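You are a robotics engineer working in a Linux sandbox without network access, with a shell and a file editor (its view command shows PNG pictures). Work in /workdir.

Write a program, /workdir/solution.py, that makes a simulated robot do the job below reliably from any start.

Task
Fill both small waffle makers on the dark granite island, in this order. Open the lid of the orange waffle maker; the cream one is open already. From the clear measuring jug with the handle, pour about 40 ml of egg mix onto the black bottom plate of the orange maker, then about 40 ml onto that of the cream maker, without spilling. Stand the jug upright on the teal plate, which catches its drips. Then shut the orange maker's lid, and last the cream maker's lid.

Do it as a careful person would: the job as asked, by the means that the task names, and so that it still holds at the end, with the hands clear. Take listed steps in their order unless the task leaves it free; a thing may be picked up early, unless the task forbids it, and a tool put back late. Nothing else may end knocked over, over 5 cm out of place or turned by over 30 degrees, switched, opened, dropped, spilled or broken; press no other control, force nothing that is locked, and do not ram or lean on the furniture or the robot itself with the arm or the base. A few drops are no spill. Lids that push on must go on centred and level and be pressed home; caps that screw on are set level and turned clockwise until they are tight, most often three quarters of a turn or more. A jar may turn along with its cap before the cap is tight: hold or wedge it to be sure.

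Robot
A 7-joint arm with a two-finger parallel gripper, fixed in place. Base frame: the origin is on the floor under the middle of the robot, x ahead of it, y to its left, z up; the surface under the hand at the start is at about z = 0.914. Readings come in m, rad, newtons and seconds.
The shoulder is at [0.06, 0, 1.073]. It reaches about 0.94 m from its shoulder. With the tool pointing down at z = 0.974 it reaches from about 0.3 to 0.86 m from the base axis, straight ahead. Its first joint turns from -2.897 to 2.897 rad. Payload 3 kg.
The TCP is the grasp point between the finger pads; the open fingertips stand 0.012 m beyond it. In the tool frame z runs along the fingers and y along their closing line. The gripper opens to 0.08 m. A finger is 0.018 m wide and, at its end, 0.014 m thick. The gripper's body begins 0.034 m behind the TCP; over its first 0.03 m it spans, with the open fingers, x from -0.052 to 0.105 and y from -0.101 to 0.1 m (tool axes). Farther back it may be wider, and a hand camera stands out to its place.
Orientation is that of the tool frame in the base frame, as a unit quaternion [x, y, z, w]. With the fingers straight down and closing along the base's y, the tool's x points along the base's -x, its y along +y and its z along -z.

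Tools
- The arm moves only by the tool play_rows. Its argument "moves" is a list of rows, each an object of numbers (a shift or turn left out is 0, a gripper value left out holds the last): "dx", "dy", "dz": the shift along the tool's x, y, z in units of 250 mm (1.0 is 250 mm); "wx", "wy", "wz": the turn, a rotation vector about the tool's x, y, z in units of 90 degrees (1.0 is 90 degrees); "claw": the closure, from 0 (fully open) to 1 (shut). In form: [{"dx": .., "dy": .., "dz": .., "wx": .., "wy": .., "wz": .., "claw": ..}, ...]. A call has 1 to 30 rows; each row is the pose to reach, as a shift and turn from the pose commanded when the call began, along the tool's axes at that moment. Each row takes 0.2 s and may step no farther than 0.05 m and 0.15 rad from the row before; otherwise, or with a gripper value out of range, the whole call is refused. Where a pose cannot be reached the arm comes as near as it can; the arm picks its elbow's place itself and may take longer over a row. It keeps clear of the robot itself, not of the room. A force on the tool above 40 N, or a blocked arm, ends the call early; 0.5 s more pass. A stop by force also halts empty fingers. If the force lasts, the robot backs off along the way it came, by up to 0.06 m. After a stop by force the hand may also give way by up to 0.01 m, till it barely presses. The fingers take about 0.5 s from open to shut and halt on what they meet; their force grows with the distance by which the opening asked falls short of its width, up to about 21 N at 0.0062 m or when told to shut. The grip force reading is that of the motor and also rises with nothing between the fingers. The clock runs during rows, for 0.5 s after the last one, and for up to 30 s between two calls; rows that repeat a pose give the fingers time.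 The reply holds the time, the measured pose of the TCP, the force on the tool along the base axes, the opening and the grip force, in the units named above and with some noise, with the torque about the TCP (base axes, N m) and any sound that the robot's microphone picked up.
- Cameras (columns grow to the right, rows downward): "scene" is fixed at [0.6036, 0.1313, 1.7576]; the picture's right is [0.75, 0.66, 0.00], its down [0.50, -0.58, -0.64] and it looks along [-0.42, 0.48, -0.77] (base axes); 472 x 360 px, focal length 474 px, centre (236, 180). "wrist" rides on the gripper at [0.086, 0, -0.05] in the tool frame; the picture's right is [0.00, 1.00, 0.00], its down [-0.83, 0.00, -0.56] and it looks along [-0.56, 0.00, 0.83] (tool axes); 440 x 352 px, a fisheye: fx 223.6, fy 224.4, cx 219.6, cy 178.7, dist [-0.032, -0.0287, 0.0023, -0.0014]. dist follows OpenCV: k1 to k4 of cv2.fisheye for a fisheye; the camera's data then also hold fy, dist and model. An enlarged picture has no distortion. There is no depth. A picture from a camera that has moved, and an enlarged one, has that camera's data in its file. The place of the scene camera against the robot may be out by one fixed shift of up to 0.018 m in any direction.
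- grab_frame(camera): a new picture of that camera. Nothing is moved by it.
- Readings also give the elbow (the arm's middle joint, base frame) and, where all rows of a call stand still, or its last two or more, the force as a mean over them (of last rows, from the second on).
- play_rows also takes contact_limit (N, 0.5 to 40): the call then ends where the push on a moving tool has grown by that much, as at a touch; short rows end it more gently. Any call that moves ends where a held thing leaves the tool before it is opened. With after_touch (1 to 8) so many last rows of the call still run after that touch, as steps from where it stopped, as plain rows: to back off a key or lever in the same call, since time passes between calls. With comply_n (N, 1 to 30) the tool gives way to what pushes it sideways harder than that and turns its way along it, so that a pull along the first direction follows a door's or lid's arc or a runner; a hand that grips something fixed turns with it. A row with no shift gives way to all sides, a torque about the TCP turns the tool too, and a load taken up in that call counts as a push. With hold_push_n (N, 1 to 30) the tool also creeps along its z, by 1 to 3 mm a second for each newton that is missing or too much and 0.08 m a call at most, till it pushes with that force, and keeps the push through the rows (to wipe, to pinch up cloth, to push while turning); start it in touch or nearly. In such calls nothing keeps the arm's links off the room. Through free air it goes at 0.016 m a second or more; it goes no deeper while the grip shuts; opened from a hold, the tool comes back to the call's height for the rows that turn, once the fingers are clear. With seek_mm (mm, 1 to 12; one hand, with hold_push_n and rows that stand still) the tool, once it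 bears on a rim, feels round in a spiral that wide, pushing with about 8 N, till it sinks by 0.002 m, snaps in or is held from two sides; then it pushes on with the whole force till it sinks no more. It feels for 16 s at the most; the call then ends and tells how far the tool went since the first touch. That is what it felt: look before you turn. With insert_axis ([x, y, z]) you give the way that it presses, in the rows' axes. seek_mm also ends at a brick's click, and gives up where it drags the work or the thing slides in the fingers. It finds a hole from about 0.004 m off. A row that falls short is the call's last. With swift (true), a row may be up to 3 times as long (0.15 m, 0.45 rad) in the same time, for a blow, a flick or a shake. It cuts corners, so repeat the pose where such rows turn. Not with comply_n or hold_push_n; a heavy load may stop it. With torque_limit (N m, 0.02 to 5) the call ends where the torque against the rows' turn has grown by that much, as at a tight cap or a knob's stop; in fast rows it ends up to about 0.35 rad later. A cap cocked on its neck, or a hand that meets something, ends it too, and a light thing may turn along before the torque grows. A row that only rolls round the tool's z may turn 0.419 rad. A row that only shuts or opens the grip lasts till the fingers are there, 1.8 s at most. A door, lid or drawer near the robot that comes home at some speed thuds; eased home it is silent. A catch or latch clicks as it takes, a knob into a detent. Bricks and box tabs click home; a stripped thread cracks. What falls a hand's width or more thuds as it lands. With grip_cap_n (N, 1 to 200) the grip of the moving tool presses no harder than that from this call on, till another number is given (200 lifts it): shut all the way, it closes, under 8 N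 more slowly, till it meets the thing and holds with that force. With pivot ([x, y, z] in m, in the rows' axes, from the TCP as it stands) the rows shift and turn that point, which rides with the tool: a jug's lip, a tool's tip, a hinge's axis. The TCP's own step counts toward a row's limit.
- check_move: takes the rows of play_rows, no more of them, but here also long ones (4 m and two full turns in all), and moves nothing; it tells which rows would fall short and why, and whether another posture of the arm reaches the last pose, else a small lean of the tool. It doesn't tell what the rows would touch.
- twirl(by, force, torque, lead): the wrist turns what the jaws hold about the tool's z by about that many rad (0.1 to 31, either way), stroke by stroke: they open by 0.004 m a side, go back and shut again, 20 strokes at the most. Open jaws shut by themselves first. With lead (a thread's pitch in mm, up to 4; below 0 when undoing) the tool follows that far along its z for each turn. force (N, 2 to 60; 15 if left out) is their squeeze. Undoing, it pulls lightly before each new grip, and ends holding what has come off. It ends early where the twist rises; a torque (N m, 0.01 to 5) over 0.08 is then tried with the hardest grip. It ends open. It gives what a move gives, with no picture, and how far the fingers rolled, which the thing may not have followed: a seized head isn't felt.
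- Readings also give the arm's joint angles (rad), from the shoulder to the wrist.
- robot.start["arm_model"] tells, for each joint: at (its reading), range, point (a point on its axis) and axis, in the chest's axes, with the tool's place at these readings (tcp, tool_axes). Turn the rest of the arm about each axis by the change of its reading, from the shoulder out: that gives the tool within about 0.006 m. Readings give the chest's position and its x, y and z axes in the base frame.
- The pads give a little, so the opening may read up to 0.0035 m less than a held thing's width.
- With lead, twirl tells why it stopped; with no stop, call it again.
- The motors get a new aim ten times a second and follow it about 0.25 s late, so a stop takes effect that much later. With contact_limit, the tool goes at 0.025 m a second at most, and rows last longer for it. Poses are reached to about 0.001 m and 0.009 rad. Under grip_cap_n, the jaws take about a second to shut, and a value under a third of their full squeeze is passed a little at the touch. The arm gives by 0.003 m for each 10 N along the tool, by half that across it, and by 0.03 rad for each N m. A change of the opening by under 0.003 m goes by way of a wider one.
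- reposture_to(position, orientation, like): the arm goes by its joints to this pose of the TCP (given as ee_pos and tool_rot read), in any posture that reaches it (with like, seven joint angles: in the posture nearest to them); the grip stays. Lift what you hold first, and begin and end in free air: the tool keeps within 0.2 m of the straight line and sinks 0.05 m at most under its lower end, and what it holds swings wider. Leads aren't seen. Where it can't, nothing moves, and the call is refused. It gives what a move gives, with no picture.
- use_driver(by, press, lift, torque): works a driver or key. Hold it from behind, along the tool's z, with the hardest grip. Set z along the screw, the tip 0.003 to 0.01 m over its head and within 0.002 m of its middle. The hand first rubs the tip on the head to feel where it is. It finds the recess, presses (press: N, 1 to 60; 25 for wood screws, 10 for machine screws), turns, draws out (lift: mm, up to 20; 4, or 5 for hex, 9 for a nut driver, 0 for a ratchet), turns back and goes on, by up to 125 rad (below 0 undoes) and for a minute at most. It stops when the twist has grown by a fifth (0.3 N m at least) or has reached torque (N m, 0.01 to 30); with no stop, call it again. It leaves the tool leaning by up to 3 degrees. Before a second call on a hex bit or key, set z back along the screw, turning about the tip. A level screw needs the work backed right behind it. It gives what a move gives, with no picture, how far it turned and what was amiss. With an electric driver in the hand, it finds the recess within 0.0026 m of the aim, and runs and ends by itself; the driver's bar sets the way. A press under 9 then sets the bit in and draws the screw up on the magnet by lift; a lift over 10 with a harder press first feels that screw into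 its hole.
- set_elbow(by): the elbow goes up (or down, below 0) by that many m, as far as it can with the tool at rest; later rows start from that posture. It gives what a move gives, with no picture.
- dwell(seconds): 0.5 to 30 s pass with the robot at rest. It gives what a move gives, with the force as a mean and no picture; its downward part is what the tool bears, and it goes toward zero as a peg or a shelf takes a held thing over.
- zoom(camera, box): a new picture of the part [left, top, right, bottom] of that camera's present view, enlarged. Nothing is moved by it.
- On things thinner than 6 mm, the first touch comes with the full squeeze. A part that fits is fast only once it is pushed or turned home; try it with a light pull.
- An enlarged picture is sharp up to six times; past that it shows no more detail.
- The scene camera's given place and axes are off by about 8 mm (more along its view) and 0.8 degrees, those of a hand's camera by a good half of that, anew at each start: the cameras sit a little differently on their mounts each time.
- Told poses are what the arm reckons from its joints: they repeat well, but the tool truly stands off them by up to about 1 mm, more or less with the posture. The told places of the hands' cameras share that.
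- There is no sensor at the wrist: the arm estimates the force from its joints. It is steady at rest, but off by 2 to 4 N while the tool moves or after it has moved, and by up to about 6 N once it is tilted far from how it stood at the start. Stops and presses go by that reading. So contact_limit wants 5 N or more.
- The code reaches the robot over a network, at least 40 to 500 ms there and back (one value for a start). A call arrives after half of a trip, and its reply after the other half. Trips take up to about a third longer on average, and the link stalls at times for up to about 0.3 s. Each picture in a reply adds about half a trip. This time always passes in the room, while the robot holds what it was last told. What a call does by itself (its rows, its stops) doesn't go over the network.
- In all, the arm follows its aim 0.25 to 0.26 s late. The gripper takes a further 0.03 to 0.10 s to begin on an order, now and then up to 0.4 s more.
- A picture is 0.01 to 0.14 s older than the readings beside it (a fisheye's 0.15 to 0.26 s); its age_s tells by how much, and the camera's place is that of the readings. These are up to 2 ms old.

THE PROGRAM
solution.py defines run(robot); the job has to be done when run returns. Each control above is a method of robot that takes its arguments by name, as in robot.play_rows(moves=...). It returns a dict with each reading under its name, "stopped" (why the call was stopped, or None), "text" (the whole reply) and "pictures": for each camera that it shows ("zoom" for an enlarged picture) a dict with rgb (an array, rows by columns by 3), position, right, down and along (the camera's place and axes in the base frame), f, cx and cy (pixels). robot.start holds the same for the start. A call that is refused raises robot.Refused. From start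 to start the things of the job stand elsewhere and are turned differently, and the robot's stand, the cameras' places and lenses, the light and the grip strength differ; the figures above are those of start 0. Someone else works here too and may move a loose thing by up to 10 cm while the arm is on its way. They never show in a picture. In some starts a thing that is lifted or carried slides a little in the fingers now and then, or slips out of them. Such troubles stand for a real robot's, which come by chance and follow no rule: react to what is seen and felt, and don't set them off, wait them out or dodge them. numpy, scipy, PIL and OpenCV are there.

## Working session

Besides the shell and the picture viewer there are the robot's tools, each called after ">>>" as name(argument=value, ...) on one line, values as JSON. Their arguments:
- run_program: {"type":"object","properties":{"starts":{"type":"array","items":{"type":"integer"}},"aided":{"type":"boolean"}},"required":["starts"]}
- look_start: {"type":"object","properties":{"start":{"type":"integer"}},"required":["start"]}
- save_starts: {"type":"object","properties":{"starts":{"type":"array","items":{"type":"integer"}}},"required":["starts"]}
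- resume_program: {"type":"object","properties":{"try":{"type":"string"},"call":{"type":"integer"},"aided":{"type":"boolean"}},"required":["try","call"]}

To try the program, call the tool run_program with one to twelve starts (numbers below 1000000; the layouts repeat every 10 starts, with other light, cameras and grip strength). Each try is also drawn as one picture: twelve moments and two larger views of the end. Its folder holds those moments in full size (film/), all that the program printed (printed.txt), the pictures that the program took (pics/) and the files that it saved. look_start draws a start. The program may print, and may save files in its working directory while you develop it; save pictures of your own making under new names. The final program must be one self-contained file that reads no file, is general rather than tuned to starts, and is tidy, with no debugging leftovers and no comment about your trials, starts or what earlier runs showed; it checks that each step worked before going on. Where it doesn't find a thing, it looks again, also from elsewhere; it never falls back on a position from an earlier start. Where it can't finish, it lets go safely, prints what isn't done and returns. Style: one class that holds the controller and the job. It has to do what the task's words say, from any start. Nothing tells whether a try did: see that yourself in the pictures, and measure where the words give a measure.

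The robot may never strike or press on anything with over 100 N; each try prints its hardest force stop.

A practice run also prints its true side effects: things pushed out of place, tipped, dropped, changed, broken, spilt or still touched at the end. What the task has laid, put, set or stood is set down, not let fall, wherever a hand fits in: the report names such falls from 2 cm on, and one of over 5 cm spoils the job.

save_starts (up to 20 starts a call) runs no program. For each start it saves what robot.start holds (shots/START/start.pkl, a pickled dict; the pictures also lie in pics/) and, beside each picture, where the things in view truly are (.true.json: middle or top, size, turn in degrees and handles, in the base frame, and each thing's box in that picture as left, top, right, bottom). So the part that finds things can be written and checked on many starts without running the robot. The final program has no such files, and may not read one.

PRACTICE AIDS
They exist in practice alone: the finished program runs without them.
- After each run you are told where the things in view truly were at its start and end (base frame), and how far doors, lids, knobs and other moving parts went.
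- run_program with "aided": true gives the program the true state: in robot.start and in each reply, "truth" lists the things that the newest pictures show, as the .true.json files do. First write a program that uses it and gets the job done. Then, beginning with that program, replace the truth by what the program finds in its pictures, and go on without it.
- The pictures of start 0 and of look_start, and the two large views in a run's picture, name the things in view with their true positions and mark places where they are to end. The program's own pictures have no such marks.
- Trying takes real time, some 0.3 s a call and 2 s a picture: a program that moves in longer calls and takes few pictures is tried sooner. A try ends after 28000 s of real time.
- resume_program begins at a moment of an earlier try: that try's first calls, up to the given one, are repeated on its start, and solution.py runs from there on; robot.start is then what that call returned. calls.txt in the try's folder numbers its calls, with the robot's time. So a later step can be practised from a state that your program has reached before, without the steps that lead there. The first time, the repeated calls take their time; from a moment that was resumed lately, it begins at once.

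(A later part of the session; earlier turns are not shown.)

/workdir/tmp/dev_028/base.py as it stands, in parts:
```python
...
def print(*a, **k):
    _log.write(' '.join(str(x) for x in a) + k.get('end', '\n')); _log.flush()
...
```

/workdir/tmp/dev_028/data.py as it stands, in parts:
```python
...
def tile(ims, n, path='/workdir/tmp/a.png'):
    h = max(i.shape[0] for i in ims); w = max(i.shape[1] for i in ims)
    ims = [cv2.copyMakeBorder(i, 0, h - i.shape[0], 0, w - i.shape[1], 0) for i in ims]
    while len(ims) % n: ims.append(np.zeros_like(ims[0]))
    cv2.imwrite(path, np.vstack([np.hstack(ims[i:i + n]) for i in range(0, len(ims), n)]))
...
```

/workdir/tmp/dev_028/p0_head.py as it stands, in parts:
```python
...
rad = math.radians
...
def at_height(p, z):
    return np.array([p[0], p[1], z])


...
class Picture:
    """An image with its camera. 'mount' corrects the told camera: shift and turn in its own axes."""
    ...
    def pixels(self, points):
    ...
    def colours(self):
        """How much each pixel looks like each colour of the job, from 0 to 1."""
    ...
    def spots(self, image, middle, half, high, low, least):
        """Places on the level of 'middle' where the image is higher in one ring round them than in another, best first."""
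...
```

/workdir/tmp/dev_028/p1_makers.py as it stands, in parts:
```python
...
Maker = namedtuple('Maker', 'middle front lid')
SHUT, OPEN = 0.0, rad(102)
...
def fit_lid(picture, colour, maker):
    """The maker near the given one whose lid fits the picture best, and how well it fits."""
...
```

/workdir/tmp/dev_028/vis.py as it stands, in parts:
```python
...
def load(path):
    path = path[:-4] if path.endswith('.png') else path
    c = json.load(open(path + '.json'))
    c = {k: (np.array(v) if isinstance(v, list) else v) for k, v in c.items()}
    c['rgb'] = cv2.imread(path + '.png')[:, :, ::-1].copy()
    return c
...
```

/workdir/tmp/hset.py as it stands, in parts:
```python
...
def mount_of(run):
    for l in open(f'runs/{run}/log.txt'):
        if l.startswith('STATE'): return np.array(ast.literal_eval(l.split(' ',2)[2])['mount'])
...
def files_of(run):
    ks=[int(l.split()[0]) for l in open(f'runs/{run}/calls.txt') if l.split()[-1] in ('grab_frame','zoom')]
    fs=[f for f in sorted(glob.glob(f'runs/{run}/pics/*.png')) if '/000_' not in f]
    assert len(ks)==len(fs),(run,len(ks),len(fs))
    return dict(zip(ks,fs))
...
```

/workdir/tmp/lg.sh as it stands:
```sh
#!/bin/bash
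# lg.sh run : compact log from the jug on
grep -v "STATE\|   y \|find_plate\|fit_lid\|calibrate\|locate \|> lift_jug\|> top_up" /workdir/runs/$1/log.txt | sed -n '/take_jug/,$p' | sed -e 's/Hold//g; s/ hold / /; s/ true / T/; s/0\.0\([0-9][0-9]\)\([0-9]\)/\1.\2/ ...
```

>>> run_program(starts=[10,11,16,17,18,19,22,23,24,25], aided=true)

```text
start 10: the program ran to its end; ended at 403 s after 240 calls; force stops 0; side effects: none; picture: runs/028_start10/film.png
truly, at the start (base frame, m): orange waffle maker lid middle [0.475, 0.513, 0.981], turned to -0.0 degrees (shut 0.0, open 102.0); measuring jug middle [0.09, 0.441, 0.986], turned 162.0 degrees; orange waffle maker middle [0.481, 0.522, 0.942], turned -126.0 degrees; cream waffle maker middle [0.371, 0.595, 0.943], turned -120.0 degrees; side plate middle [0.22, 0.795, 0.924], turned 180.0 degrees; cream waffle maker lid middle [0.417, 0.676, 1.035], turned to 102.0 degrees (shut 0.0, open 102.0); blender cup middle [-0.122, 0.542, 1.195], turned -176.0 degrees; blender lid middle [-0.122, 0.542, 1.107], turned -176.0 degrees; pulse key middle [-0.079, 0.432, 1.016], slid to -0.0 (shut 0.0, open 0.002); blend key middle [-0.114, 0.43, 1.016], slid to -0.0 (shut 0.0, open 0.002); power key middle [-0.15, 0.427, 1.016], slid to -0.0 (shut 0.0, open 0.002); blender base middle [-0.125, 0.521, 1.02], turned -176.0 degrees; square white bowl middle [0.08, 0.635, 0.945], turned -172.0 degrees
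truly, at the end (base frame, m): orange waffle maker lid middle [0.474, 0.51, 0.981], turned to -0.0 degrees (shut 0.0, open 102.0); measuring jug middle [0.217, 0.771, 0.993], turned -102.0 degrees; orange waffle maker middle [0.481, 0.52, 0.942], turned -124.0 degrees; cream waffle maker middle [0.37, 0.594, 0.942], turned -120.0 degrees; side plate middle [0.22, 0.795, 0.924], turned 180.0 degrees; cream waffle maker lid middle [0.365, 0.584, 0.981], turned to -0.0 degrees (shut 0.0, open 102.0); green pinch bowl middle [0.25, 0.525, 0.935], turned -180.0 degrees; white pinch bowl middle [0.247, 0.628, 0.935], turned 180.0 degrees
truly, parts that move: orange waffle maker lid turns from 0 (shut) to 102 (open) degrees: -0 at the start, -0 to 102 on the way, -0 at the end; cream waffle maker lid turns from 0 (shut) to 102 (open) degrees: 102 at the start, -0 to 102 on the way, -0 at the end; pulse key slides from 0 (shut) to 2 (open) mm: -0 at the start, -0 to -0 on the way, -0 at the end; blend key slides from 0 (shut) to 2 (open) mm: -0 at the start, -0 to -0 on the way, -0 at the end; power key slides from 0 (shut) to 2 (open) mm: -0 at the start, -0 to -0 on the way, -0 at the end
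The jug has slid in the fingers.
The orange maker holds about 37 ml.
The cream maker holds about 39 ml.
The jug has slid in the fingers.
Both makers are filled and shut, and the jug stands on the teal plate.

start 11: the program ran to its end; ended at 288 s after 232 calls; force stops 0; side effects: none; picture: runs/028_start11/film.png
truly, at the start (base frame, m): orange waffle maker lid middle [0.698, 0.027, 0.981], turned to -0.0 degrees (shut 0.0, open 102.0); measuring jug middle [0.393, 0.244, 0.986], turned 135.0 degrees; orange waffle maker middle [0.71, 0.029, 0.942], turned -171.0 degrees; cream waffle maker middle [0.683, 0.159, 0.943], turned -165.0 degrees; side plate middle [0.769, 0.436, 0.924], turned 50.0 degrees; cream waffle maker lid middle [0.773, 0.183, 1.035], turned to 102.0 degrees (shut 0.0, open 102.0); green pinch bowl middle [0.548, 0.195, 0.935], turned 135.0 degrees
truly, at the end (base frame, m): orange waffle maker lid middle [0.697, 0.026, 0.981], turned to -0.0 degrees (shut 0.0, open 102.0); measuring jug middle [0.753, 0.426, 0.993], turned -149.0 degrees; orange waffle maker middle [0.709, 0.028, 0.942], turned -170.0 degrees; cream waffle maker middle [0.682, 0.159, 0.942], turned -165.0 degrees; side plate middle [0.769, 0.436, 0.924], turned 50.0 degrees; cream waffle maker lid middle [0.671, 0.156, 0.981], turned to -0.0 degrees (shut 0.0, open 102.0); green pinch bowl middle [0.548, 0.195, 0.935], turned 135.0 degrees; white pinch bowl middle [0.619, 0.269, 0.935], turned 135.0 degrees
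truly, parts that move: orange waffle maker lid turns from 0 (shut) to 102 (open) degrees: -0 at the start, -0 to 102 on the way, -0 at the end; cream waffle maker lid turns from 0 (shut) to 102 (open) degrees: 102 at the start, -0 to 102 on the way, -0 at the end; pulse key slides from 0 (shut) to 2 (open) mm: -0 at the start, -0 to -0 on the way, -0 at the end; blend key slides from 0 (shut) to 2 (open) mm: -0 at the start, -0 to -0 on the way, -0 at the end; power key slides from 0 (shut) to 2 (open) mm: -0 at the start, -0 to -0 on the way, -0 at the end
The orange maker holds about 39 ml.
The cream maker holds about 38 ml.
Both makers are filled and shut, and the jug stands on the teal plate.

start 16: the program ran to its end; ended at 321 s after 237 calls; force stops 0; side effects: none; picture: runs/028_start16/film.png
truly, at the start (base frame, m): orange waffle maker lid middle [0.424, 0.513, 0.981], turned to -0.0 degrees (shut 0.0, open 102.0); measuring jug middle [0.03, 0.434, 0.986], turned -98.0 degrees; orange waffle maker middle [0.431, 0.522, 0.942], turned -126.0 degrees; cream waffle maker middle [0.32, 0.595, 0.943], turned -120.0 degrees; side plate middle [0.17, 0.795, 0.924], turned -180.0 degrees; cream waffle maker lid middle [0.367, 0.676, 1.035], turned to 102.0 degrees (shut 0.0, open 102.0); blender cup middle [-0.172, 0.542, 1.195], turned -176.0 degrees; blender lid middle [-0.172, 0.542, 1.107], turned -176.0 degrees; pulse key middle [-0.129, 0.432, 1.016], slid to -0.0 (shut 0.0, open 0.002); blend key middle [-0.165, 0.43, 1.016], slid to -0.0 (shut 0.0, open 0.002); blender base middle [-0.175, 0.521, 1.02], turned -176.0 degrees; power key middle [-0.201, 0.427, 1.016], slid to -0.0 (shut 0.0, open 0.002); square white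 bowl middle [0.03, 0.635, 0.945], turned -172.0 degrees; green pinch bowl middle [0.2, 0.525, 0.935], turned -180.0 degrees; white pinch bowl middle [0.197, 0.628, 0.935], turned 180.0 degrees
truly, at the end (base frame, m): orange waffle maker lid middle [0.423, 0.514, 0.981], turned to -0.0 degrees (shut 0.0, open 102.0); measuring jug middle [0.17, 0.775, 0.993], turned -98.0 degrees; orange waffle maker middle [0.43, 0.523, 0.942], turned -128.0 degrees; cream waffle maker middle [0.32, 0.595, 0.942], turned -120.0 degrees; side plate middle [0.17, 0.795, 0.924], turned -180.0 degrees; cream waffle maker lid middle [0.314, 0.584, 0.981], turned to -0.0 degrees (shut 0.0, open 102.0); green pinch bowl middle [0.2, 0.525, 0.935], turned -180.0 degrees; white pinch bowl middle [0.197, 0.628, 0.935], turned 180.0 degrees
truly, parts that move: orange waffle maker lid turns from 0 (shut) to 102 (open) degrees: -0 at the start, -0 to 102 on the way, -0 at the end; cream waffle maker lid turns from 0 (shut) to 102 (open) degrees: 102 at the start, -0 to 102 on the way, -0 at the end; pulse key slides from 0 (shut) to 2 (open) mm: -0 at the start, -0 to -0 on the way, -0 at the end; blend key slides from 0 (shut) to 2 (open) mm: -0 at the start, -0 to -0 on the way, -0 at the end; power key slides from 0 (shut) to 2 (open) mm: -0 at the start, -0 to -0 on the way, -0 at the end
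The orange maker holds about 39 ml.
The cream maker holds about 41 ml.
Both makers are filled and shut, and the jug stands on the teal plate.

start 17: the program ran to its end; ended at 318 s after 236 calls; force stops 0; side effects: none; picture: runs/028_start17/film.png
truly, at the start (base frame, m): orange waffle maker lid middle [0.627, 0.027, 0.981], turned to -0.0 degrees (shut 0.0, open 102.0); measuring jug middle [0.322, 0.244, 0.986], turned 135.0 degrees; orange waffle maker middle [0.639, 0.029, 0.942], turned -171.0 degrees; cream waffle maker middle [0.612, 0.159, 0.943], turned -165.0 degrees; side plate middle [0.724, 0.46, 0.924], turned 132.0 degrees; cream waffle maker lid middle [0.702, 0.183, 1.035], turned to 102.0 degrees (shut 0.0, open 102.0); blender cup middle [0.226, 0.47, 1.195], turned 139.0 degrees; blender lid middle [0.226, 0.47, 1.107], turned 139.0 degrees; pulse key middle [0.179, 0.361, 1.016], slid to -0.0 (shut 0.0, open 0.002); blend key middle [0.152, 0.385, 1.016], slid to -0.0 (shut 0.0, open 0.002); power key middle [0.125, 0.409, 1.016], slid to -0.0 (shut 0.0, open 0.002); blender base middle [0.209, 0.456, 1.02], turned 139.0 degrees; square white bowl middle [0.435, 0.392, 0.945], turned 143.0 degrees; green pinch bowl middle [0.477, 0.195, 0.935], turned 135.0 degrees
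truly, at the end (base frame, m): orange waffle maker lid middle [0.627, 0.028, 0.981], turned to -0.0 degrees (shut 0.0, open 102.0); measuring jug middle [0.71, 0.448, 0.993], turned -146.0 degrees; orange waffle maker middle [0.639, 0.03, 0.942], turned -171.0 degrees; cream waffle maker middle [0.609, 0.16, 0.942], turned -165.0 degrees; side plate middle [0.724, 0.46, 0.924], turned 132.0 degrees; cream waffle maker lid middle [0.598, 0.157, 0.981], turned to -0.0 degrees (shut 0.0, open 102.0); green pinch bowl middle [0.477, 0.195, 0.935], turned 135.0 degrees; white pinch bowl middle [0.548, 0.269, 0.935], turned 135.0 degrees
truly, parts that move: orange waffle maker lid turns from 0 (shut) to 102 (open) degrees: -0 at the start, -0 to 102 on the way, -0 at the end; cream waffle maker lid turns from 0 (shut) to 102 (open) degrees: 102 at the start, 0 to 102 on the way, -0 at the end; pulse key slides from 0 (shut) to 2 (open) mm: -0 at the start, -0 to -0 on the way, -0 at the end; blend key slides from 0 (shut) to 2 (open) mm: -0 at the start, -0 to -0 on the way, -0 at the end; power key slides from 0 (shut) to 2 (open) mm: -0 at the start, -0 to -0 on the way, -0 at the end
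The orange maker holds about 44 ml.
The cream maker holds about 40 ml.
Both makers are filled and shut, and the jug stands on the teal plate.

start 18: the program ran to its end; ended at 341 s after 269 calls; force stops 0; side effects: none; picture: runs/028_start18/film.png
truly, at the start (base frame, m): orange waffle maker lid middle [0.424, 0.463, 0.981], turned to -0.0 degrees (shut 0.0, open 102.0); measuring jug middle [0.055, 0.38, 0.986], turned -5.0 degrees; orange waffle maker middle [0.431, 0.472, 0.942], turned -126.0 degrees; cream waffle maker middle [0.32, 0.545, 0.943], turned -120.0 degrees; side plate middle [0.17, 0.745, 0.924], turned -180.0 degrees; cream waffle maker lid middle [0.367, 0.626, 1.035], turned to 102.0 degrees (shut 0.0, open 102.0); blender cup middle [-0.172, 0.492, 1.195], turned -176.0 degrees; green pinch bowl middle [0.2, 0.475, 0.935], turned -180.0 degrees; white pinch bowl middle [0.197, 0.578, 0.935], turned 180.0 degrees
truly, at the end (base frame, m): orange waffle maker lid middle [0.423, 0.462, 0.981], turned to -0.0 degrees (shut 0.0, open 102.0); measuring jug middle [0.171, 0.732, 0.993], turned -99.0 degrees; orange waffle maker middle [0.431, 0.471, 0.942], turned -127.0 degrees; cream waffle maker middle [0.32, 0.544, 0.942], turned -120.0 degrees; side plate middle [0.17, 0.745, 0.924], turned -180.0 degrees; cream waffle maker lid middle [0.314, 0.533, 0.981], turned to -0.0 degrees (shut 0.0, open 102.0)
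truly, parts that move: orange waffle maker lid turns from 0 (shut) to 102 (open) degrees: -0 at the start, -0 to 102 on the way, -0 at the end; cream waffle maker lid turns from 0 (shut) to 102 (open) degrees: 102 at the start, -0 to 102 on the way, -0 at the end; pulse key slides from 0 (shut) to 2 (open) mm: -0 at the start, -0 to -0 on the way, -0 at the end; blend key slides from 0 (shut) to 2 (open) mm: -0 at the start, -0 to -0 on the way, -0 at the end; power key slides from 0 (shut) to 2 (open) mm: -0 at the start, -0 to -0 on the way, -0 at the end
The jug has slid in the fingers.
The orange maker holds about 38 ml.
The jug has slid in the fingers.
The cream maker holds about 41 ml.
Stopped: the cream maker was not found. Not done: shut the cream lid.

start 19: the program ran to its end; ended at 372 s after 255 calls; force stops 0; side effects: none; picture: runs/028_start19/film.png
truly, at the start (base frame, m): orange waffle maker lid middle [0.474, 0.413, 0.981], turned to -0.0 degrees (shut 0.0, open 102.0); measuring jug middle [0.097, 0.361, 0.986], turned 0.0 degrees; orange waffle maker middle [0.481, 0.422, 0.942], turned -126.0 degrees; cream waffle maker middle [0.37, 0.495, 0.943], turned -120.0 degrees; side plate middle [0.22, 0.695, 0.924], turned -180.0 degrees; cream waffle maker lid middle [0.417, 0.576, 1.035], turned to 102.0 degrees (shut 0.0, open 102.0); green pinch bowl middle [0.25, 0.425, 0.935], turned -180.0 degrees; white pinch bowl middle [0.247, 0.528, 0.935], turned 180.0 degrees
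truly, at the end (base frame, m): orange waffle maker lid middle [0.471, 0.413, 0.981], turned to -0.0 degrees (shut 0.0, open 102.0); measuring jug middle [0.216, 0.678, 0.993], turned -103.0 degrees; orange waffle maker middle [0.479, 0.422, 0.942], turned -129.0 degrees; cream waffle maker middle [0.368, 0.493, 0.942], turned -119.0 degrees; side plate middle [0.22, 0.695, 0.924], turned -180.0 degrees; cream waffle maker lid middle [0.362, 0.483, 0.981], turned to -0.0 degrees (shut 0.0, open 102.0); green pinch bowl middle [0.25, 0.425, 0.935], turned -180.0 degrees; white pinch bowl middle [0.247, 0.528, 0.935], turned 180.0 degrees
truly, parts that move: orange waffle maker lid turns from 0 (shut) to 102 (open) degrees: -0 at the start, -0 to 102 on the way, -0 at the end; cream waffle maker lid turns from 0 (shut) to 102 (open) degrees: 102 at the start, -0 to 102 on the way, -0 at the end; pulse key slides from 0 (shut) to 2 (open) mm: -0 at the start, -0 to -0 on the way, -0 at the end; blend key slides from 0 (shut) to 2 (open) mm: -0 at the start, -0 to -0 on the way, -0 at the end; power key slides from 0 (shut) to 2 (open) mm: -0 at the start, -0 to -0 on the way, -0 at the end
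The jug has slid in the fingers.
The orange maker holds about 41 ml.
The jug has slid in the fingers.
The cream maker holds about 40 ml.
Both makers are filled and shut, and the jug stands on the teal plate.

start 22: the program ran to its end; ended at 541 s after 357 calls; force stops 0; side effects: none; picture: runs/028_start22/film.png
truly, at the start (base frame, m): orange waffle maker lid middle [0.424, 0.463, 0.981], turned to -0.0 degrees (shut 0.0, open 102.0); measuring jug middle [0.055, 0.4, 0.986], turned 180.0 degrees; orange waffle maker middle [0.431, 0.472, 0.942], turned -126.0 degrees; cream waffle maker middle [0.32, 0.545, 0.943], turned -120.0 degrees; side plate middle [0.195, 0.84, 0.924], turned 96.0 degrees; cream waffle maker lid middle [0.367, 0.626, 1.035], turned to 102.0 degrees (shut 0.0, open 102.0)
truly, at the end (base frame, m): orange waffle maker lid middle [0.424, 0.462, 0.981], turned to -0.0 degrees (shut 0.0, open 102.0); measuring jug middle [0.194, 0.819, 0.993], turned -100.0 degrees; orange waffle maker middle [0.431, 0.472, 0.942], turned -127.0 degrees; cream waffle maker middle [0.32, 0.544, 0.942], turned -120.0 degrees; side plate middle [0.195, 0.84, 0.924], turned 96.0 degrees; cream waffle maker lid middle [0.314, 0.533, 0.981], turned to -0.0 degrees (shut 0.0, open 102.0); green pinch bowl middle [0.2, 0.475, 0.935], turned -180.0 degrees; white pinch bowl middle [0.197, 0.578, 0.935], turned 180.0 degrees
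truly, parts that move: orange waffle maker lid turns from 0 (shut) to 102 (open) degrees: -0 at the start, -0 to 102 on the way, -0 at the end; cream waffle maker lid turns from 0 (shut) to 102 (open) degrees: 102 at the start, -0 to 102 on the way, -0 at the end; pulse key slides from 0 (shut) to 2 (open) mm: -0 at the start, -0 to -0 on the way, -0 at the end; blend key slides from 0 (shut) to 2 (open) mm: -0 at the start, -0 to -0 on the way, -0 at the end; power key slides from 0 (shut) to 2 (open) mm: -0 at the start, -0 to -0 on the way, -0 at the end
The jug has slid in the fingers.
The orange maker holds about 43 ml.
The jug has slid in the fingers.
Going on afresh with the cream maker: the jug sits badly in the fingers
The cream maker holds about 36 ml.
Both makers are filled and shut, and the jug stands on the teal plate.

start 23: the program ran to its end; ended at 359 s after 262 calls; force stops 0; side effects: none; picture: runs/028_start23/film.png
truly, at the start (base frame, m): orange waffle maker lid middle [0.424, 0.513, 0.981], turned to -0.0 degrees (shut 0.0, open 102.0); measuring jug middle [0.055, 0.45, 0.986], turned 180.0 degrees; orange waffle maker middle [0.431, 0.522, 0.942], turned -126.0 degrees; cream waffle maker middle [0.32, 0.595, 0.943], turned -120.0 degrees; side plate middle [0.215, 0.858, 0.924], turned -178.0 degrees; cream waffle maker lid middle [0.367, 0.676, 1.035], turned to 102.0 degrees (shut 0.0, open 102.0); blender cup middle [-0.172, 0.542, 1.195], turned -176.0 degrees; blender lid middle [-0.173, 0.542, 1.107], turned -176.0 degrees; pulse key middle [-0.129, 0.432, 1.016], slid to -0.0 (shut 0.0, open 0.002); blend key middle [-0.165, 0.43, 1.016], slid to -0.0 (shut 0.0, open 0.002); power key middle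 [-0.201, 0.427, 1.016], slid to -0.0 (shut 0.0, open 0.002); blender base middle [-0.175, 0.521, 1.02], turned -176.0 degrees; square white bowl middle [0.03, 0.635, 0.945], turned -172.0 degrees; blender cord middle [-0.359, 0.651, 0.944]; green pinch bowl middle [0.2, 0.525, 0.935], turned -180.0 degrees
truly, at the end (base frame, m): orange waffle maker lid middle [0.422, 0.514, 0.981], turned to -0.0 degrees (shut 0.0, open 102.0); measuring jug middle [0.214, 0.84, 0.993], turned -101.0 degrees; orange waffle maker middle [0.429, 0.523, 0.942], turned -130.0 degrees; cream waffle maker middle [0.32, 0.594, 0.942], turned -122.0 degrees; side plate middle [0.215, 0.858, 0.924], turned -178.0 degrees; cream waffle maker lid middle [0.314, 0.584, 0.981], turned to -0.0 degrees (shut 0.0, open 102.0); green pinch bowl middle [0.2, 0.525, 0.935], turned -180.0 degrees; white pinch bowl middle [0.197, 0.628, 0.935], turned 180.0 degrees; orange waffle maker cord middle [0.486, 0.725, 0.919]
truly, parts that move: orange waffle maker lid turns from 0 (shut) to 102 (open) degrees: -0 at the start, -0 to 102 on the way, -0 at the end; cream waffle maker lid turns from 0 (shut) to 102 (open) degrees: 102 at the start, -0 to 102 on the way, -0 at the end; pulse key slides from 0 (shut) to 2 (open) mm: -0 at the start, -0 to -0 on the way, -0 at the end; blend key slides from 0 (shut) to 2 (open) mm: -0 at the start, -0 to -0 on the way, -0 at the end; power key slides from 0 (shut) to 2 (open) mm: -0 at the start, -0 to -0 on the way, -0 at the end
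The orange maker holds about 44 ml.
The cream maker holds about 37 ml.
Both makers are filled and shut, and the jug stands on the teal plate.

start 24: the program ran to its end; ended at 341 s after 264 calls; force stops 0; side effects: none; picture: runs/028_start24/film.png
truly, at the start (base frame, m): orange waffle maker lid middle [0.474, 0.413, 0.981], turned to -0.0 degrees (shut 0.0, open 102.0); measuring jug middle [0.081, 0.334, 0.986], turned 179.0 degrees; orange waffle maker middle [0.481, 0.422, 0.942], turned -126.0 degrees; cream waffle maker middle [0.37, 0.495, 0.943], turned -120.0 degrees; side plate middle [0.22, 0.695, 0.924], turned 180.0 degrees; cream waffle maker lid middle [0.417, 0.576, 1.035], turned to 102.0 degrees (shut 0.0, open 102.0); blender cup middle [-0.122, 0.442, 1.195], turned -176.0 degrees; blender lid middle [-0.122, 0.442, 1.107], turned -176.0 degrees; square white bowl middle [0.08, 0.535, 0.945], turned -172.0 degrees; white pinch bowl middle [0.247, 0.528, 0.935], turned 180.0 degrees; green pinch bowl middle [0.25, 0.425, 0.935], turned -180.0 degrees; pulse key middle [-0.079, 0.332, 1.016], slid to -0.0 (shut 0.0, open 0.002); blender base middle [-0.125, 0.421, 1.02], turned -176.0 degrees; blend key middle [-0.115, 0.33, 1.016], slid to -0.0 (shut 0.0, open 0.002); fork middle [0.09, 0.708, 0.925], turned -92.0 degrees; power key middle [-0.15, 0.327, 1.016], slid to -0.0 (shut 0.0, open 0.002)
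truly, at the end (base frame, m): orange waffle maker lid middle [0.474, 0.414, 0.981], turned to -0.0 degrees (shut 0.0, open 102.0); measuring jug middle [0.219, 0.679, 0.993], turned -104.0 degrees; orange waffle maker middle [0.481, 0.423, 0.942], turned -127.0 degrees; cream waffle maker middle [0.369, 0.494, 0.942], turned -119.0 degrees; side plate middle [0.22, 0.695, 0.924], turned 180.0 degrees; cream waffle maker lid middle [0.363, 0.484, 0.981], turned to -0.0 degrees (shut 0.0, open 102.0); green pinch bowl middle [0.25, 0.425, 0.935], turned -180.0 degrees; white pinch bowl middle [0.247, 0.528, 0.935], turned 180.0 degrees; orange waffle maker cord middle [0.534, 0.628, 0.919]
truly, parts that move: orange waffle maker lid turns from 0 (shut) to 102 (open) degrees: -0 at the start, -0 to 102 on the way, -0 at the end; cream waffle maker lid turns from 0 (shut) to 102 (open) degrees: 102 at the start, -0 to 102 on the way, -0 at the end; pulse key slides from 0 (shut) to 2 (open) mm: -0 at the start, -0 to -0 on the way, -0 at the end; blend key slides from 0 (shut) to 2 (open) mm: -0 at the start, -0 to -0 on the way, -0 at the end; power key slides from 0 (shut) to 2 (open) mm: -0 at the start, -0 to -0 on the way, -0 at the end
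The jug has slid in the fingers.
The orange maker holds about 41 ml.
The cream maker holds about 38 ml.
Both makers are filled and shut, and the jug stands on the teal plate.

start 25: the program ran to its end; ended at 331 s after 257 calls; force stops 0; side effects: none; picture: runs/028_start25/film.png
truly, at the start (base frame, m): orange waffle maker lid middle [0.474, 0.413, 0.981], turned to -0.0 degrees (shut 0.0, open 102.0); measuring jug middle [0.09, 0.327, 0.986], turned 165.0 degrees; orange waffle maker middle [0.481, 0.422, 0.942], turned -126.0 degrees; cream waffle maker middle [0.37, 0.495, 0.943], turned -120.0 degrees; side plate middle [0.22, 0.695, 0.924], turned -180.0 degrees; cream waffle maker lid middle [0.417, 0.576, 1.035], turned to 102.0 degrees (shut 0.0, open 102.0)
truly, at the end (base frame, m): orange waffle maker lid middle [0.473, 0.414, 0.981], turned to -0.0 degrees (shut 0.0, open 102.0); measuring jug middle [0.217, 0.678, 0.993], turned -103.0 degrees; orange waffle maker middle [0.48, 0.424, 0.942], turned -128.0 degrees; cream waffle maker middle [0.37, 0.493, 0.942], turned -122.0 degrees; side plate middle [0.22, 0.695, 0.924], turned -180.0 degrees; cream waffle maker lid middle [0.364, 0.483, 0.981], turned to -0.0 degrees (shut 0.0, open 102.0); green pinch bowl middle [0.25, 0.425, 0.935], turned -180.0 degrees; white pinch bowl middle [0.247, 0.528, 0.935], turned 180.0 degrees
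truly, parts that move: orange waffle maker lid turns from 0 (shut) to 102 (open) degrees: -0 at the start, -0 to 102 on the way, -0 at the end; cream waffle maker lid turns from 0 (shut) to 102 (open) degrees: 102 at the start, -0 to 102 on the way, -0 at the end; pulse key slides from 0 (shut) to 2 (open) mm: -0 at the start, -0 to -0 on the way, -0 at the end; blend key slides from 0 (shut) to 2 (open) mm: -0 at the start, -0 to -0 on the way, -0 at the end; power key slides from 0 (shut) to 2 (open) mm: -0 at the start, -0 to -0 on the way, -0 at the end
The orange maker holds about 41 ml.
The cream maker holds about 39 ml.
Both makers are filled and shut, and the jug stands on the teal plate.
```

```bash
cd /workdir; tail -25 runs/028_start18/log.txt | cut -c1-200; ls runs/028_start18/pics | grep png | tail -14
```

```text
[176 217s] find_plate Plate(0.1722,0.7423) 
[176 217s] > stand_jug (. [0.1722 0.7423 0.92  ] 1.421)
[179 219s] hold Hold(80.9,0.0965,0.1332) true Hold(81.1,0.0958,0.1317)
[191 240s] fit_jug Jug(0.1719,0.7456,-99.8) 
[191 240s] locate Jug(0.1719,0.7456,-99.8) jug
[195 243s] find_plate Plate(0.1734,0.7410) 
[195 243s] locate Plate(0.1734,0.7410) teal plate
[195 243s] > set_lid (. orange 0.000)
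STATE 195 {'mount': [-0.00334, 0.00201, 0.00051, -0.00073, -0.00889, -0.00433], 'hub': [0.2916, 0.3504, 1.33], 'places': {'orange maker': [0.4243, 0.4627, 0.964], 'cream maker': [0.3148, 0.535, 0.964]
[199 248s] locate Maker(0.4242,0.4622,-126.2,lid 102) orange maker
[199 248s] > swing_lid (. orange Maker(0.4242,0.4622,-126.2,lid 102) 0.000)
   fit_lid orange (Maker(0.4244,0.4601,-126.0,lid 102) 0.799) shift 2.085
   grip [209] {'grip_cap_n': 5} gap 0.0497 force 5.3
[218 274s] locate Maker(0.4232,0.4608,-127.2,lid 0) orange maker
[218 274s] > set_lid (. cream 0.000)
STATE 218 {'mount': [-0.00334, 0.00201, 0.00051, -0.00073, -0.00889, -0.00433], 'hub': [0.2916, 0.3504, 1.33], 'places': {'orange maker': [0.4232, 0.4608, 0.964], 'cream maker': [0.3148, 0.535, 0.964]
[222 279s] locate Maker(0.3146,0.5343,-120.0,lid 102) cream maker
[222 279s] > swing_lid (. cream Maker(0.3146,0.5343,-120.0,lid 102) 0.000)
   fit_lid cream (Maker(0.3162,0.5313,-118.9,lid 102) 0.584) shift 3.363
   grip [232] {'grip_cap_n': 5} gap 0.0497 force 5.6
[266] locate TROUBLE the cream maker was not found
[266] set_lid TROUBLE the cream maker was not found
PRINT Stopped: the cream maker was not found. Not done: shut the cream lid.
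[266 338s] > empty_hand (.)
END 269 calls 341.4 s; cpu 15
222_zoom.png
226_wrist.png
230_wrist.png
237_wrist.png
251_wrist.png
255_wrist.png
262_wrist.png
276_wrist.png
280_wrist.png
285_wrist.png
289_wrist.png
293_wrist.png
299_wrist.png
303_wrist.png
```

```bash
cd /workdir && for n in 22 10; do echo == $n; tmp/lg.sh 028_start$n; done
```

```text
== 22
[48 74s] > take_jug (.)
[53 80s] fit_jug Jug(70.2,0.4006,-179.3) 
[58 84s] fit_jug Jug(69.9,0.4003,180.0) 
[60 87s] find_rest ([180.9 0.3767 0.914 ] -0.213) 
[66 96s] fit_jug Jug(69.5,0.4008,-179.6) 
   grip [70] {'grip_cap_n': 200} gap 21.9 force 41.2
[73 113s] (-0.2,89.4,116.0) T(0.7,91.5,117.2)
[73 113s] > let_jug_swing (.)
   grip [79] {'grip_cap_n': 16} gap 22.1 force 16.8
[82 129s] (55.4,91.4,126.2) T(57.6,92.5,124.0)
   grip [84] {'grip_cap_n': 12.0} gap 21.9 force 13.0
[86 134s] (81.1,93.6,125.8) T(81.8,92.8,125.1)
   grip [88] {'grip_cap_n': 200} gap 21.9 force 40.1
[90 140s] (82.6,93.5,124.6) T(82.9,93.0,124.4)
[97 149s] (82.3,90.5,123.8) T(82.3,92.5,124.7)
[99 153s] approach Maker(0.4261,0.4643,-126.8,lid 102) 
[99 153s] > cover_plate (. Maker(0.4261,0.4643,-126.8,lid 102))
t66.93 
[105 159s] (82.4,93.4,124.6) T(82.8,92.8,124.2)
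t68.01 
[109 163s] (82.2,94.0,125.6) T(82.7,93.4,124.6)
t68.76 
[113 166s] (82.1,91.6,124.6) T(82.4,92.8,124.8)
t68.97 
[117 170s] (82.2,93.9,125.4) T(82.6,93.0,124.1)
t69.41 
[121 173s] (82.4,93.4,124.9) T(83.1,93.5,123.6)
t70.05 
[125 176s] (82.2,93.4,125.0) T(82.5,93.4,124.7)
t71.73 
[130 184s] (82.3,93.8,125.2) T(82.8,93.4,124.2)
[130 184s] > measure (. Maker(0.4261,0.4643,-126.8,lid 102))
[135 193s] V 35.078 
[137 195s] (82.4,93.0,124.3) T(82.6,92.7,123.8)
t72.15 
[143 206s] (81.2,95.2,125.4) T(81.4,95.8,125.5)
[143 206s] > measure (. Maker(0.4261,0.4643,-126.8,lid 102))
[148 216s] V 35.092 
[150 217s] (81.2,95.1,124.9) T(81.4,96.0,125.1)
SLID
t71.99 
[156 228s] (79.3,98.0,128.0) T(79.3,97.6,127.6)
[156 228s] > measure (. Maker(0.4261,0.4643,-126.8,lid 102))
[161 238s] V 34.880 
[163 239s] (79.1,95.6,127.3) T(80.2,98.3,126.2)
t72.90 
[169 250s] (79.4,98.2,127.7) T(79.5,97.2,127.2)
[169 250s] > measure (. Maker(0.4261,0.4643,-126.8,lid 102))
[174 260s] V 35.151 
[176 262s] (79.2,98.4,127.9) T(79.5,97.1,127.7)
t73.88 
[182 272s] (79.0,98.4,128.5) T(79.4,97.7,128.2)
[182 272s] > measure (. Maker(0.4261,0.4643,-126.8,lid 102))
[187 282s] V 42.644 
PRINT The orange maker holds about 43 ml.
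[187 282s] > fill (. cream)
[194 290s] (80.7,100.5,129.9) T(80.3,102.3,132.4)
SLID
[194] approach TROUBLE the jug sits badly in the fingers
PRINT Going on afresh with the cream maker: the jug sits badly in the fingers
[194 290s] > empty_hand (.)
[197 296s] > stand_jug (. [180.9 0.3767 0.914 ] -0.213)
[200 299s] (80.8,103.0,130.6) T(80.4,103.0,132.3)
[205 312s] > take_jug (.)
[211 318s] fit_jug Jug(182.3,0.3734,167.8) 
[217 326s] fit_jug Jug(182.3,0.3756,168.0) 
   grip [221] {'grip_cap_n': 200} gap 21.9 force 41.0
[224 344s] (-0.8,89.5,118.1) T(-0.0,91.1,118.9)
[224 344s] > let_jug_swing (.)
   grip [230] {'grip_cap_n': 16} gap 22.1 force 16.5
[233 359s] (57.9,92.1,121.7) T(58.0,92.8,122.7)
   grip [235] {'grip_cap_n': 12.0} gap 21.4 force 12.0
[237 364s] (71.2,93.3,126.0) T(72.3,92.2,124.9)
[240 368s] (82.7,94.3,125.5) T(83.8,93.6,124.8)
   grip [242] {'grip_cap_n': 200} gap 21.9 force 40.6
[244 372s] (85.0,93.0,124.6) T(85.1,92.4,124.8)
[251 383s] (84.8,90.4,123.0) T(84.9,92.6,124.4)
[253 386s] approach Maker(0.3157,0.5358,-120.2,lid 102) 
[253 386s] > cover_plate (. Maker(0.3157,0.5358,-120.2,lid 102))
t72.15 
[259 393s] (84.1,94.4,125.8) T(84.7,93.3,124.6)
t73.09 
[263 397s] (84.1,93.9,126.1) T(84.9,92.6,124.0)
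t73.57 
[267 400s] (84.2,93.7,125.6) T(85.4,93.3,123.5)
t73.86 
[271 403s] (84.6,93.7,125.3) T(85.1,93.6,124.5)
t76.22 
[276 411s] (84.2,93.7,125.8) T(84.7,92.9,124.3)
[276 411s] > measure (. Maker(0.3157,0.5358,-120.2,lid 102))
[281 421s] V 35.683 
PRINT The cream maker holds about 36 ml.
[281 421s] > park_jug (.)
[282 423s] > carry_to_plate (.)
[292 436s] > stand_jug (. [196.2 0.8375 0.92  ] 1.410)
[295 439s] (83.9,94.6,126.5) T(85.0,92.8,124.0)
[307 462s] fit_jug Jug(195.4,0.8337,-99.8) 
[311 467s] > set_lid (. orange 0.000)
[315 472s] > swing_lid (. orange Maker(0.4251,0.4636,-127.0,lid 102) 0.000)
   grip [325] {'grip_cap_n': 5} gap 49.9 force 4.5
[334 504s] > set_lid (. cream 0.000)
[338 509s] > swing_lid (. cream Maker(0.3147,0.5345,-119.5,lid 102) 0.000)
   grip [348] {'grip_cap_n': 5} gap 49.9 force 5.0
PRINT Both makers are filled and shut, and the jug stands on the teal plate.
END 357 calls 540.1 s; cpu 20
== 10
[50 87s] > take_jug (.)
[55 94s] fit_jug Jug(103.1,0.4372,162.6) 
[57 97s] find_rest ([0.2212 0.4308 0.914 ] -0.431) 
[63 106s] fit_jug Jug(104.2,0.4379,162.5) 
   grip [67] {'grip_cap_n': 200} gap 21.8 force 27.1
[70 125s] (8.5,89.4,120.2) T(9.9,91.3,118.7)
[70 125s] > let_jug_swing (.)
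   grip [76] {'grip_cap_n': 16} gap 21.8 force 16.0
[79 144s] (74.7,91.3,125.6) T(75.8,91.7,124.2)
[82 148s] (84.1,92.8,124.1) T(84.7,92.2,123.4)
   grip [84] {'grip_cap_n': 200} gap 21.8 force 26.9
[86 153s] (84.9,91.5,122.8) T(84.9,91.7,123.0)
[93 165s] (84.9,93.0,127.0) T(85.4,95.0,126.5)
SLID
[95 169s] approach Maker(0.4757,0.5106,-124.0,lid 102) 
[95 169s] > cover_plate (. Maker(0.4757,0.5106,-124.0,lid 102))
t66.56 
[101 176s] (84.7,96.1,128.2) T(85.3,95.6,126.9)
t67.63 
[105 181s] (84.8,96.1,128.3) T(85.2,95.3,127.0)
t68.58 
[109 185s] (84.6,96.4,128.7) T(85.3,95.6,126.4)
t69.74 
[113 190s] (84.3,96.6,129.7) T(85.1,95.1,127.0)
t70.12 
[117 194s] (84.3,96.5,129.0) T(84.8,95.0,127.0)
t71.89 
[122 203s] (84.4,96.4,129.2) T(85.0,94.9,126.9)
[122 203s] > measure (. Maker(0.4757,0.5106,-124.0,lid 102))
[127 213s] V 37.298 
PRINT The orange maker holds about 37 ml.
[127 213s] > fill (. cream)
[134 223s] (84.7,93.0,126.9) T(85.0,95.0,127.2)
[136 227s] approach Maker(0.3651,0.5846,-120.0,lid 102) 
[136 227s] > cover_plate (. Maker(0.3651,0.5846,-120.0,lid 102))
t72.17 
[142 235s] (84.5,93.7,127.7) T(84.7,95.1,127.3)
t73.25 
[146 239s] (84.6,93.3,127.0) T(84.6,94.7,127.7)
t73.69 
[150 244s] (84.5,93.6,127.9) T(85.2,95.9,126.8)
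t75.99 
[155 252s] (84.8,92.9,127.2) T(85.0,95.1,126.7)
[155 252s] > measure (. Maker(0.3651,0.5846,-120.0,lid 102))
[160 263s] V 39.048 
PRINT The cream maker holds about 39 ml.
[160 263s] > park_jug (.)
[161 266s] > carry_to_plate (.)
[171 281s] > stand_jug (. [0.2209 0.7924 0.92  ] 1.370)
[174 284s] (80.5,96.2,133.5) T(81.9,94.6,128.9)
SLID
[186 308s] fit_jug Jug(0.2199,0.7847,-102.7) 
[190 313s] > set_lid (. orange 0.000)
[194 320s] > swing_lid (. orange Maker(0.4754,0.5100,-124.2,lid 102) 0.000)
   grip [204] {'grip_cap_n': 5} gap 49.5 force 7.0
[213 354s] > set_lid (. cream 0.000)
[217 360s] > swing_lid (. cream Maker(0.3650,0.5838,-120.0,lid 102) 0.000)
   grip [227] {'grip_cap_n': 5} gap 49.5 force 5.9
PRINT Both makers are filled and shut, and the jug stands on the teal plate.
END 240 calls 401.9 s; cpu 13
```

```bash
cd /workdir && for n in 11 16 17 18 19 23 24 25; do echo == $n; tmp/lg.sh 028_start$n | grep -v "fit_jug\|find_rest\|> \|grip \[" | sed 's/^\[[0-9]* \([0-9]*\)s\]/\1/' | tr '\n' ' ' | sed 's/PRINT/\n/g' | sed 's/([-0-9.]*,[0-9.]*,[0-9.]*) T(\([-0-9.]*\),\([0-9]*\)\.[0-9],\([0-9]*\)\.[0-9])/\1,\2,\3/g' | cut -c1-700; echo; done
```

```text
== 11
92 8.1,91,117 106 79.8,90,123 109 79.6,89,123 118 79.4,89,124 121 approach Maker(0.6992,27.3,-170.0,lid 102)  t66.74  126 79.9,90,123 t67.69  129 79.9,90,122 t68.76  131 80.0,90,123 t69.97  134 79.6,90,123 t70.48  136 80.1,90,122 t72.32  142 79.4,89,123 151 V 38.515  
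 The orange maker holds about 39 ml. 157 79.7,90,123 160 approach Maker(0.6720,156.0,-165.0,lid 102)  t72.34  166 79.1,90,123 t73.15  168 79.5,89,123 t73.72  171 79.9,89,122 t76.13  177 79.5,90,123 186 V 38.273  
 The cream maker holds about 38 ml. 201 79.7,89,123 
 Both makers are filled and shut, and the jug stands on the teal plate. END 232 calls 287.4 s; cpu 12 

== 16
106 9.1,92,118 122 78.9,91,122 126 80.1,92,121 135 79.8,92,122 139 approach Maker(0.4241,0.5157,-128.7,lid 102)  t66.55  144 79.3,91,123 t67.72  147 80.2,92,121 t68.61  150 79.2,90,122 t69.09  153 79.8,92,121 t69.64  156 79.2,91,123 t71.49  163 79.3,91,123 172 V 38.997  
 The orange maker holds about 39 ml. 179 80.1,91,122 183 approach Maker(0.3143,0.5860,-119.5,lid 102)  t71.32  188 79.4,91,122 t72.40  192 79.5,91,123 t72.80  194 80.1,91,122 t73.24  197 79.6,92,122 t75.63  204 79.3,91,122 214 V 40.983  
 The cream maker holds about 41 ml. 230 80.1,92,121 
 Both makers are filled and shut, and the jug stands on the teal plate. END 237 calls 320.9 s; cpu 12 

== 17
102 10.7,90,119 117 57.6,92,124 122 77.9,92,123 126 79.7,92,124 136 79.9,93,124 139 approach Maker(0.6335,28.3,-170.8,lid 102)  t66.33  144 79.7,93,124 t67.39  147 79.7,93,125 t68.50  150 79.5,93,124 t69.46  153 79.7,92,125 t70.03  156 80.0,93,124 t71.75  163 80.3,94,123 172 V 44.392  
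 The orange maker holds about 44 ml. 179 80.2,93,124 182 approach Maker(0.6041,157.2,-164.7,lid 102)  t71.92  188 80.1,94,124 t72.71  191 80.3,92,124 t73.43  194 79.7,92,124 t75.60  200 79.4,92,125 210 V 40.478  
 The cream maker holds about 40 ml. 226 80.1,93,124 
 Both makers are filled and shut, and the jug stands on the teal plate. END 236 calls 317.7 s; cpu 13 

== 18
98 8.2,90,118 118 54.6,92,122 122 78.5,92,123 126 79.8,92,123 135 81.1,95,127 SLID 138 approach Maker(0.4243,0.4627,-125.5,lid 102)  t66.43  142 81.1,95,128 t67.61  145 81.0,95,128 t68.75  147 80.9,95,128 t69.79  150 80.7,95,128 t70.18  152 80.4,95,129 t72.15  158 80.3,94,129 167 V 38.269  
 The orange maker holds about 38 ml. 173 81.4,95,132 SLID 176 approach Maker(0.3148,0.5350,-119.5,lid 102)  t71.43  181 81.8,96,131 t72.38  184 81.8,96,130 t73.36  186 81.8,95,130 t74.01  189 81.1,95,131 t76.30  195 81.9,96,130 204 V 41.109  
 The cream maker holds about 41 ml. 219 81.1,95,131 [266] set_lid TROUBLE the cream maker was not found 
 Stopped: the cream maker was not found. Not done: shut the cream lid. END 269 calls 341.4 s; cpu 15 

== 19
111 14.8,92,118 132 79.1,94,119 136 80.3,95,118 147 82.8,96,119 SLID 150 approach Maker(0.4733,0.4145,-129.8,lid 102)  t66.08  156 83.2,96,119 t66.83  159 82.8,96,119 t68.07  163 82.6,96,120 t68.91  166 82.8,96,119 t69.90  169 82.8,95,119 t70.53  172 83.1,96,119 t72.27  180 82.4,96,119 189 V 41.023  
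 The orange maker holds about 41 ml. 197 82.5,99,121 201 approach Maker(0.3646,0.4858,-120.0,lid 102)  t72.19  207 82.5,98,120 t73.24  210 82.4,98,120 t73.71  214 82.0,98,121 t74.07  217 82.6,99,120 t76.40  224 82.3,99,120 234 V 33.735  236 79.9,98,121 SLID t75.95  247 79.8,98,121 257 V 40.134  
 The cream maker holds about 40 ml. 275 80.0,98,121 
 Both makers are filled and shut, and the jug stands on the teal plate. END 255 calls 371.4 s; cpu 13 

== 23
104 20.0,91,119 119 84.1,92,122 123 85.2,93,121 132 84.8,92,122 135 approach Maker(0.4224,0.5156,-130.0,lid 102)  t66.77  141 85.3,93,121 t67.81  144 85.2,93,122 t68.60  147 84.5,92,123 t69.88  150 85.0,93,121 t70.40  153 84.7,92,122 t72.16  160 84.9,93,122 169 V 34.603  171 85.2,93,121 t72.68  181 85.3,93,121 190 V 43.927  
 The orange maker holds about 44 ml. 197 85.2,93,122 200 approach Maker(0.3130,0.5855,-120.0,lid 102)  t72.67  206 85.0,93,122 t73.33  209 84.7,93,122 t73.95  212 85.1,93,122 t74.57  215 85.4,94,121 t76.86  222 85.2,93,121 232 V 36.573  
 The cream maker holds about 37 ml. 249 85.1,93,122 
 Both makers are filled and shut, and the jug stands on the teal plate. END 262 calls 358.2 s; cpu 14 

== 24
102 0.9,91,118 117 79.9,90,122 121 80.1,90,123 130 80.2,91,123 133 approach Maker(0.4748,0.4128,-127.3,lid 102)  t66.66  139 80.3,91,123 t67.71  142 80.3,91,123 t68.37  144 79.7,90,123 t69.65  147 80.5,91,122 SLID t68.47  150 80.4,91,122 t68.76  153 80.2,91,123 t69.25  155 79.7,91,123 t69.78  158 80.1,90,123 t71.62  164 80.3,91,123 173 V 31.623  175 80.1,91,123 t72.27  185 79.6,90,123 194 V 41.114  
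 The orange maker holds about 41 ml. 200 80.0,90,122 203 approach Maker(0.3653,0.4835,-119.3,lid 102)  t72.15  209 79.8,90,123 t73.20  212 79.7,90,123 t73.82  214 80.1,90,123 t74.37  217 79.6,90,124 t76.51  224 80.4,90,123 233 V 38.328  
 The cream maker holds about 38 ml. 249 80.0,91,123 
 Both makers are filled and shut, and the jug stands on the teal plate. END 264 calls 341.1 s; cpu 14 

== 25
98 14.9,91,117 113 78.9,93,122 117 79.2,93,122 126 79.6,94,121 129 approach Maker(0.4746,0.4146,-127.3,lid 102)  t66.48  134 79.6,93,121 t67.51  137 79.6,93,121 t68.48  140 79.6,94,121 t69.72  143 79.4,93,121 t70.00  145 79.1,93,121 t71.87  152 79.4,93,122 161 V 34.590  162 79.1,93,122 t71.98  172 79.1,94,121 180 V 40.955  
 The orange maker holds about 41 ml. 187 78.9,92,122 190 approach Maker(0.3647,0.4852,-119.7,lid 102)  t72.32  196 78.8,93,122 t73.23  198 78.9,93,122 t73.38  201 79.7,94,121 t74.39  203 78.7,93,122 t76.20  210 78.9,93,122 219 V 38.608  
 The cream maker holds about 39 ml. 235 79.2,93,121 
 Both makers are filled and shut, and the jug stands on the teal plate. END 257 calls 330.6 s; cpu 14 
```

```bash
cd /workdir && cat > tmp/s1.py <<'E'
import sys; sys.path.insert(0,'tmp')
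from hset import *
run='028_start18'; M=mount_of(run); F=files_of(run); ims=[]
for k in [k for k in F if k>236][:4]:
    P=Picture(load(F[k]),M); near=np.array([0.3146,0.5343,0.964]); image=P.colours['cream']
    sp=P.spots(image, at_height(near, 0.99), 0.35, (0, 0.055), (0.065, 0.08), 0.1)
    print(k,sp[:3].round(3),[round(fit_lid(P,'cream',Maker(near,rad(f),SHUT))[1],2) for f in (-120,)],P.rgb[tuple(P.pixels(near+[-.015,-.025,.03]).astype(int)[::-1])])
    ims+=[P.rgb[:,:,::-1].astype(np.uint8),cv2.cvtColor((255*image).astype(np.uint8),cv2.COLOR_GRAY2BGR)]
tile(ims,4)
E
python3 tmp/s1.py
```

```text
241 [[0.315 0.529 0.99 ]
 [0.06  0.557 0.99 ]
 [0.177 0.692 0.99 ]] [np.float64(0.42)] [253. 241. 187.]
245 [[0.317 0.529 0.99 ]
 [0.075 0.559 0.99 ]
 [0.085 0.884 0.99 ]] [np.float64(0.46)] [255. 248. 194.]
249 [[0.312 0.532 0.99 ]
 [0.055 0.559 0.99 ]
 [0.172 0.689 0.99 ]] [np.float64(0.43)] [246. 231. 180.]
253 [[0.315 0.529 0.99 ]
 [0.057 0.552 0.99 ]
 [0.13  0.827 0.99 ]] [np.float64(0.34)] [238. 223. 172.]
```

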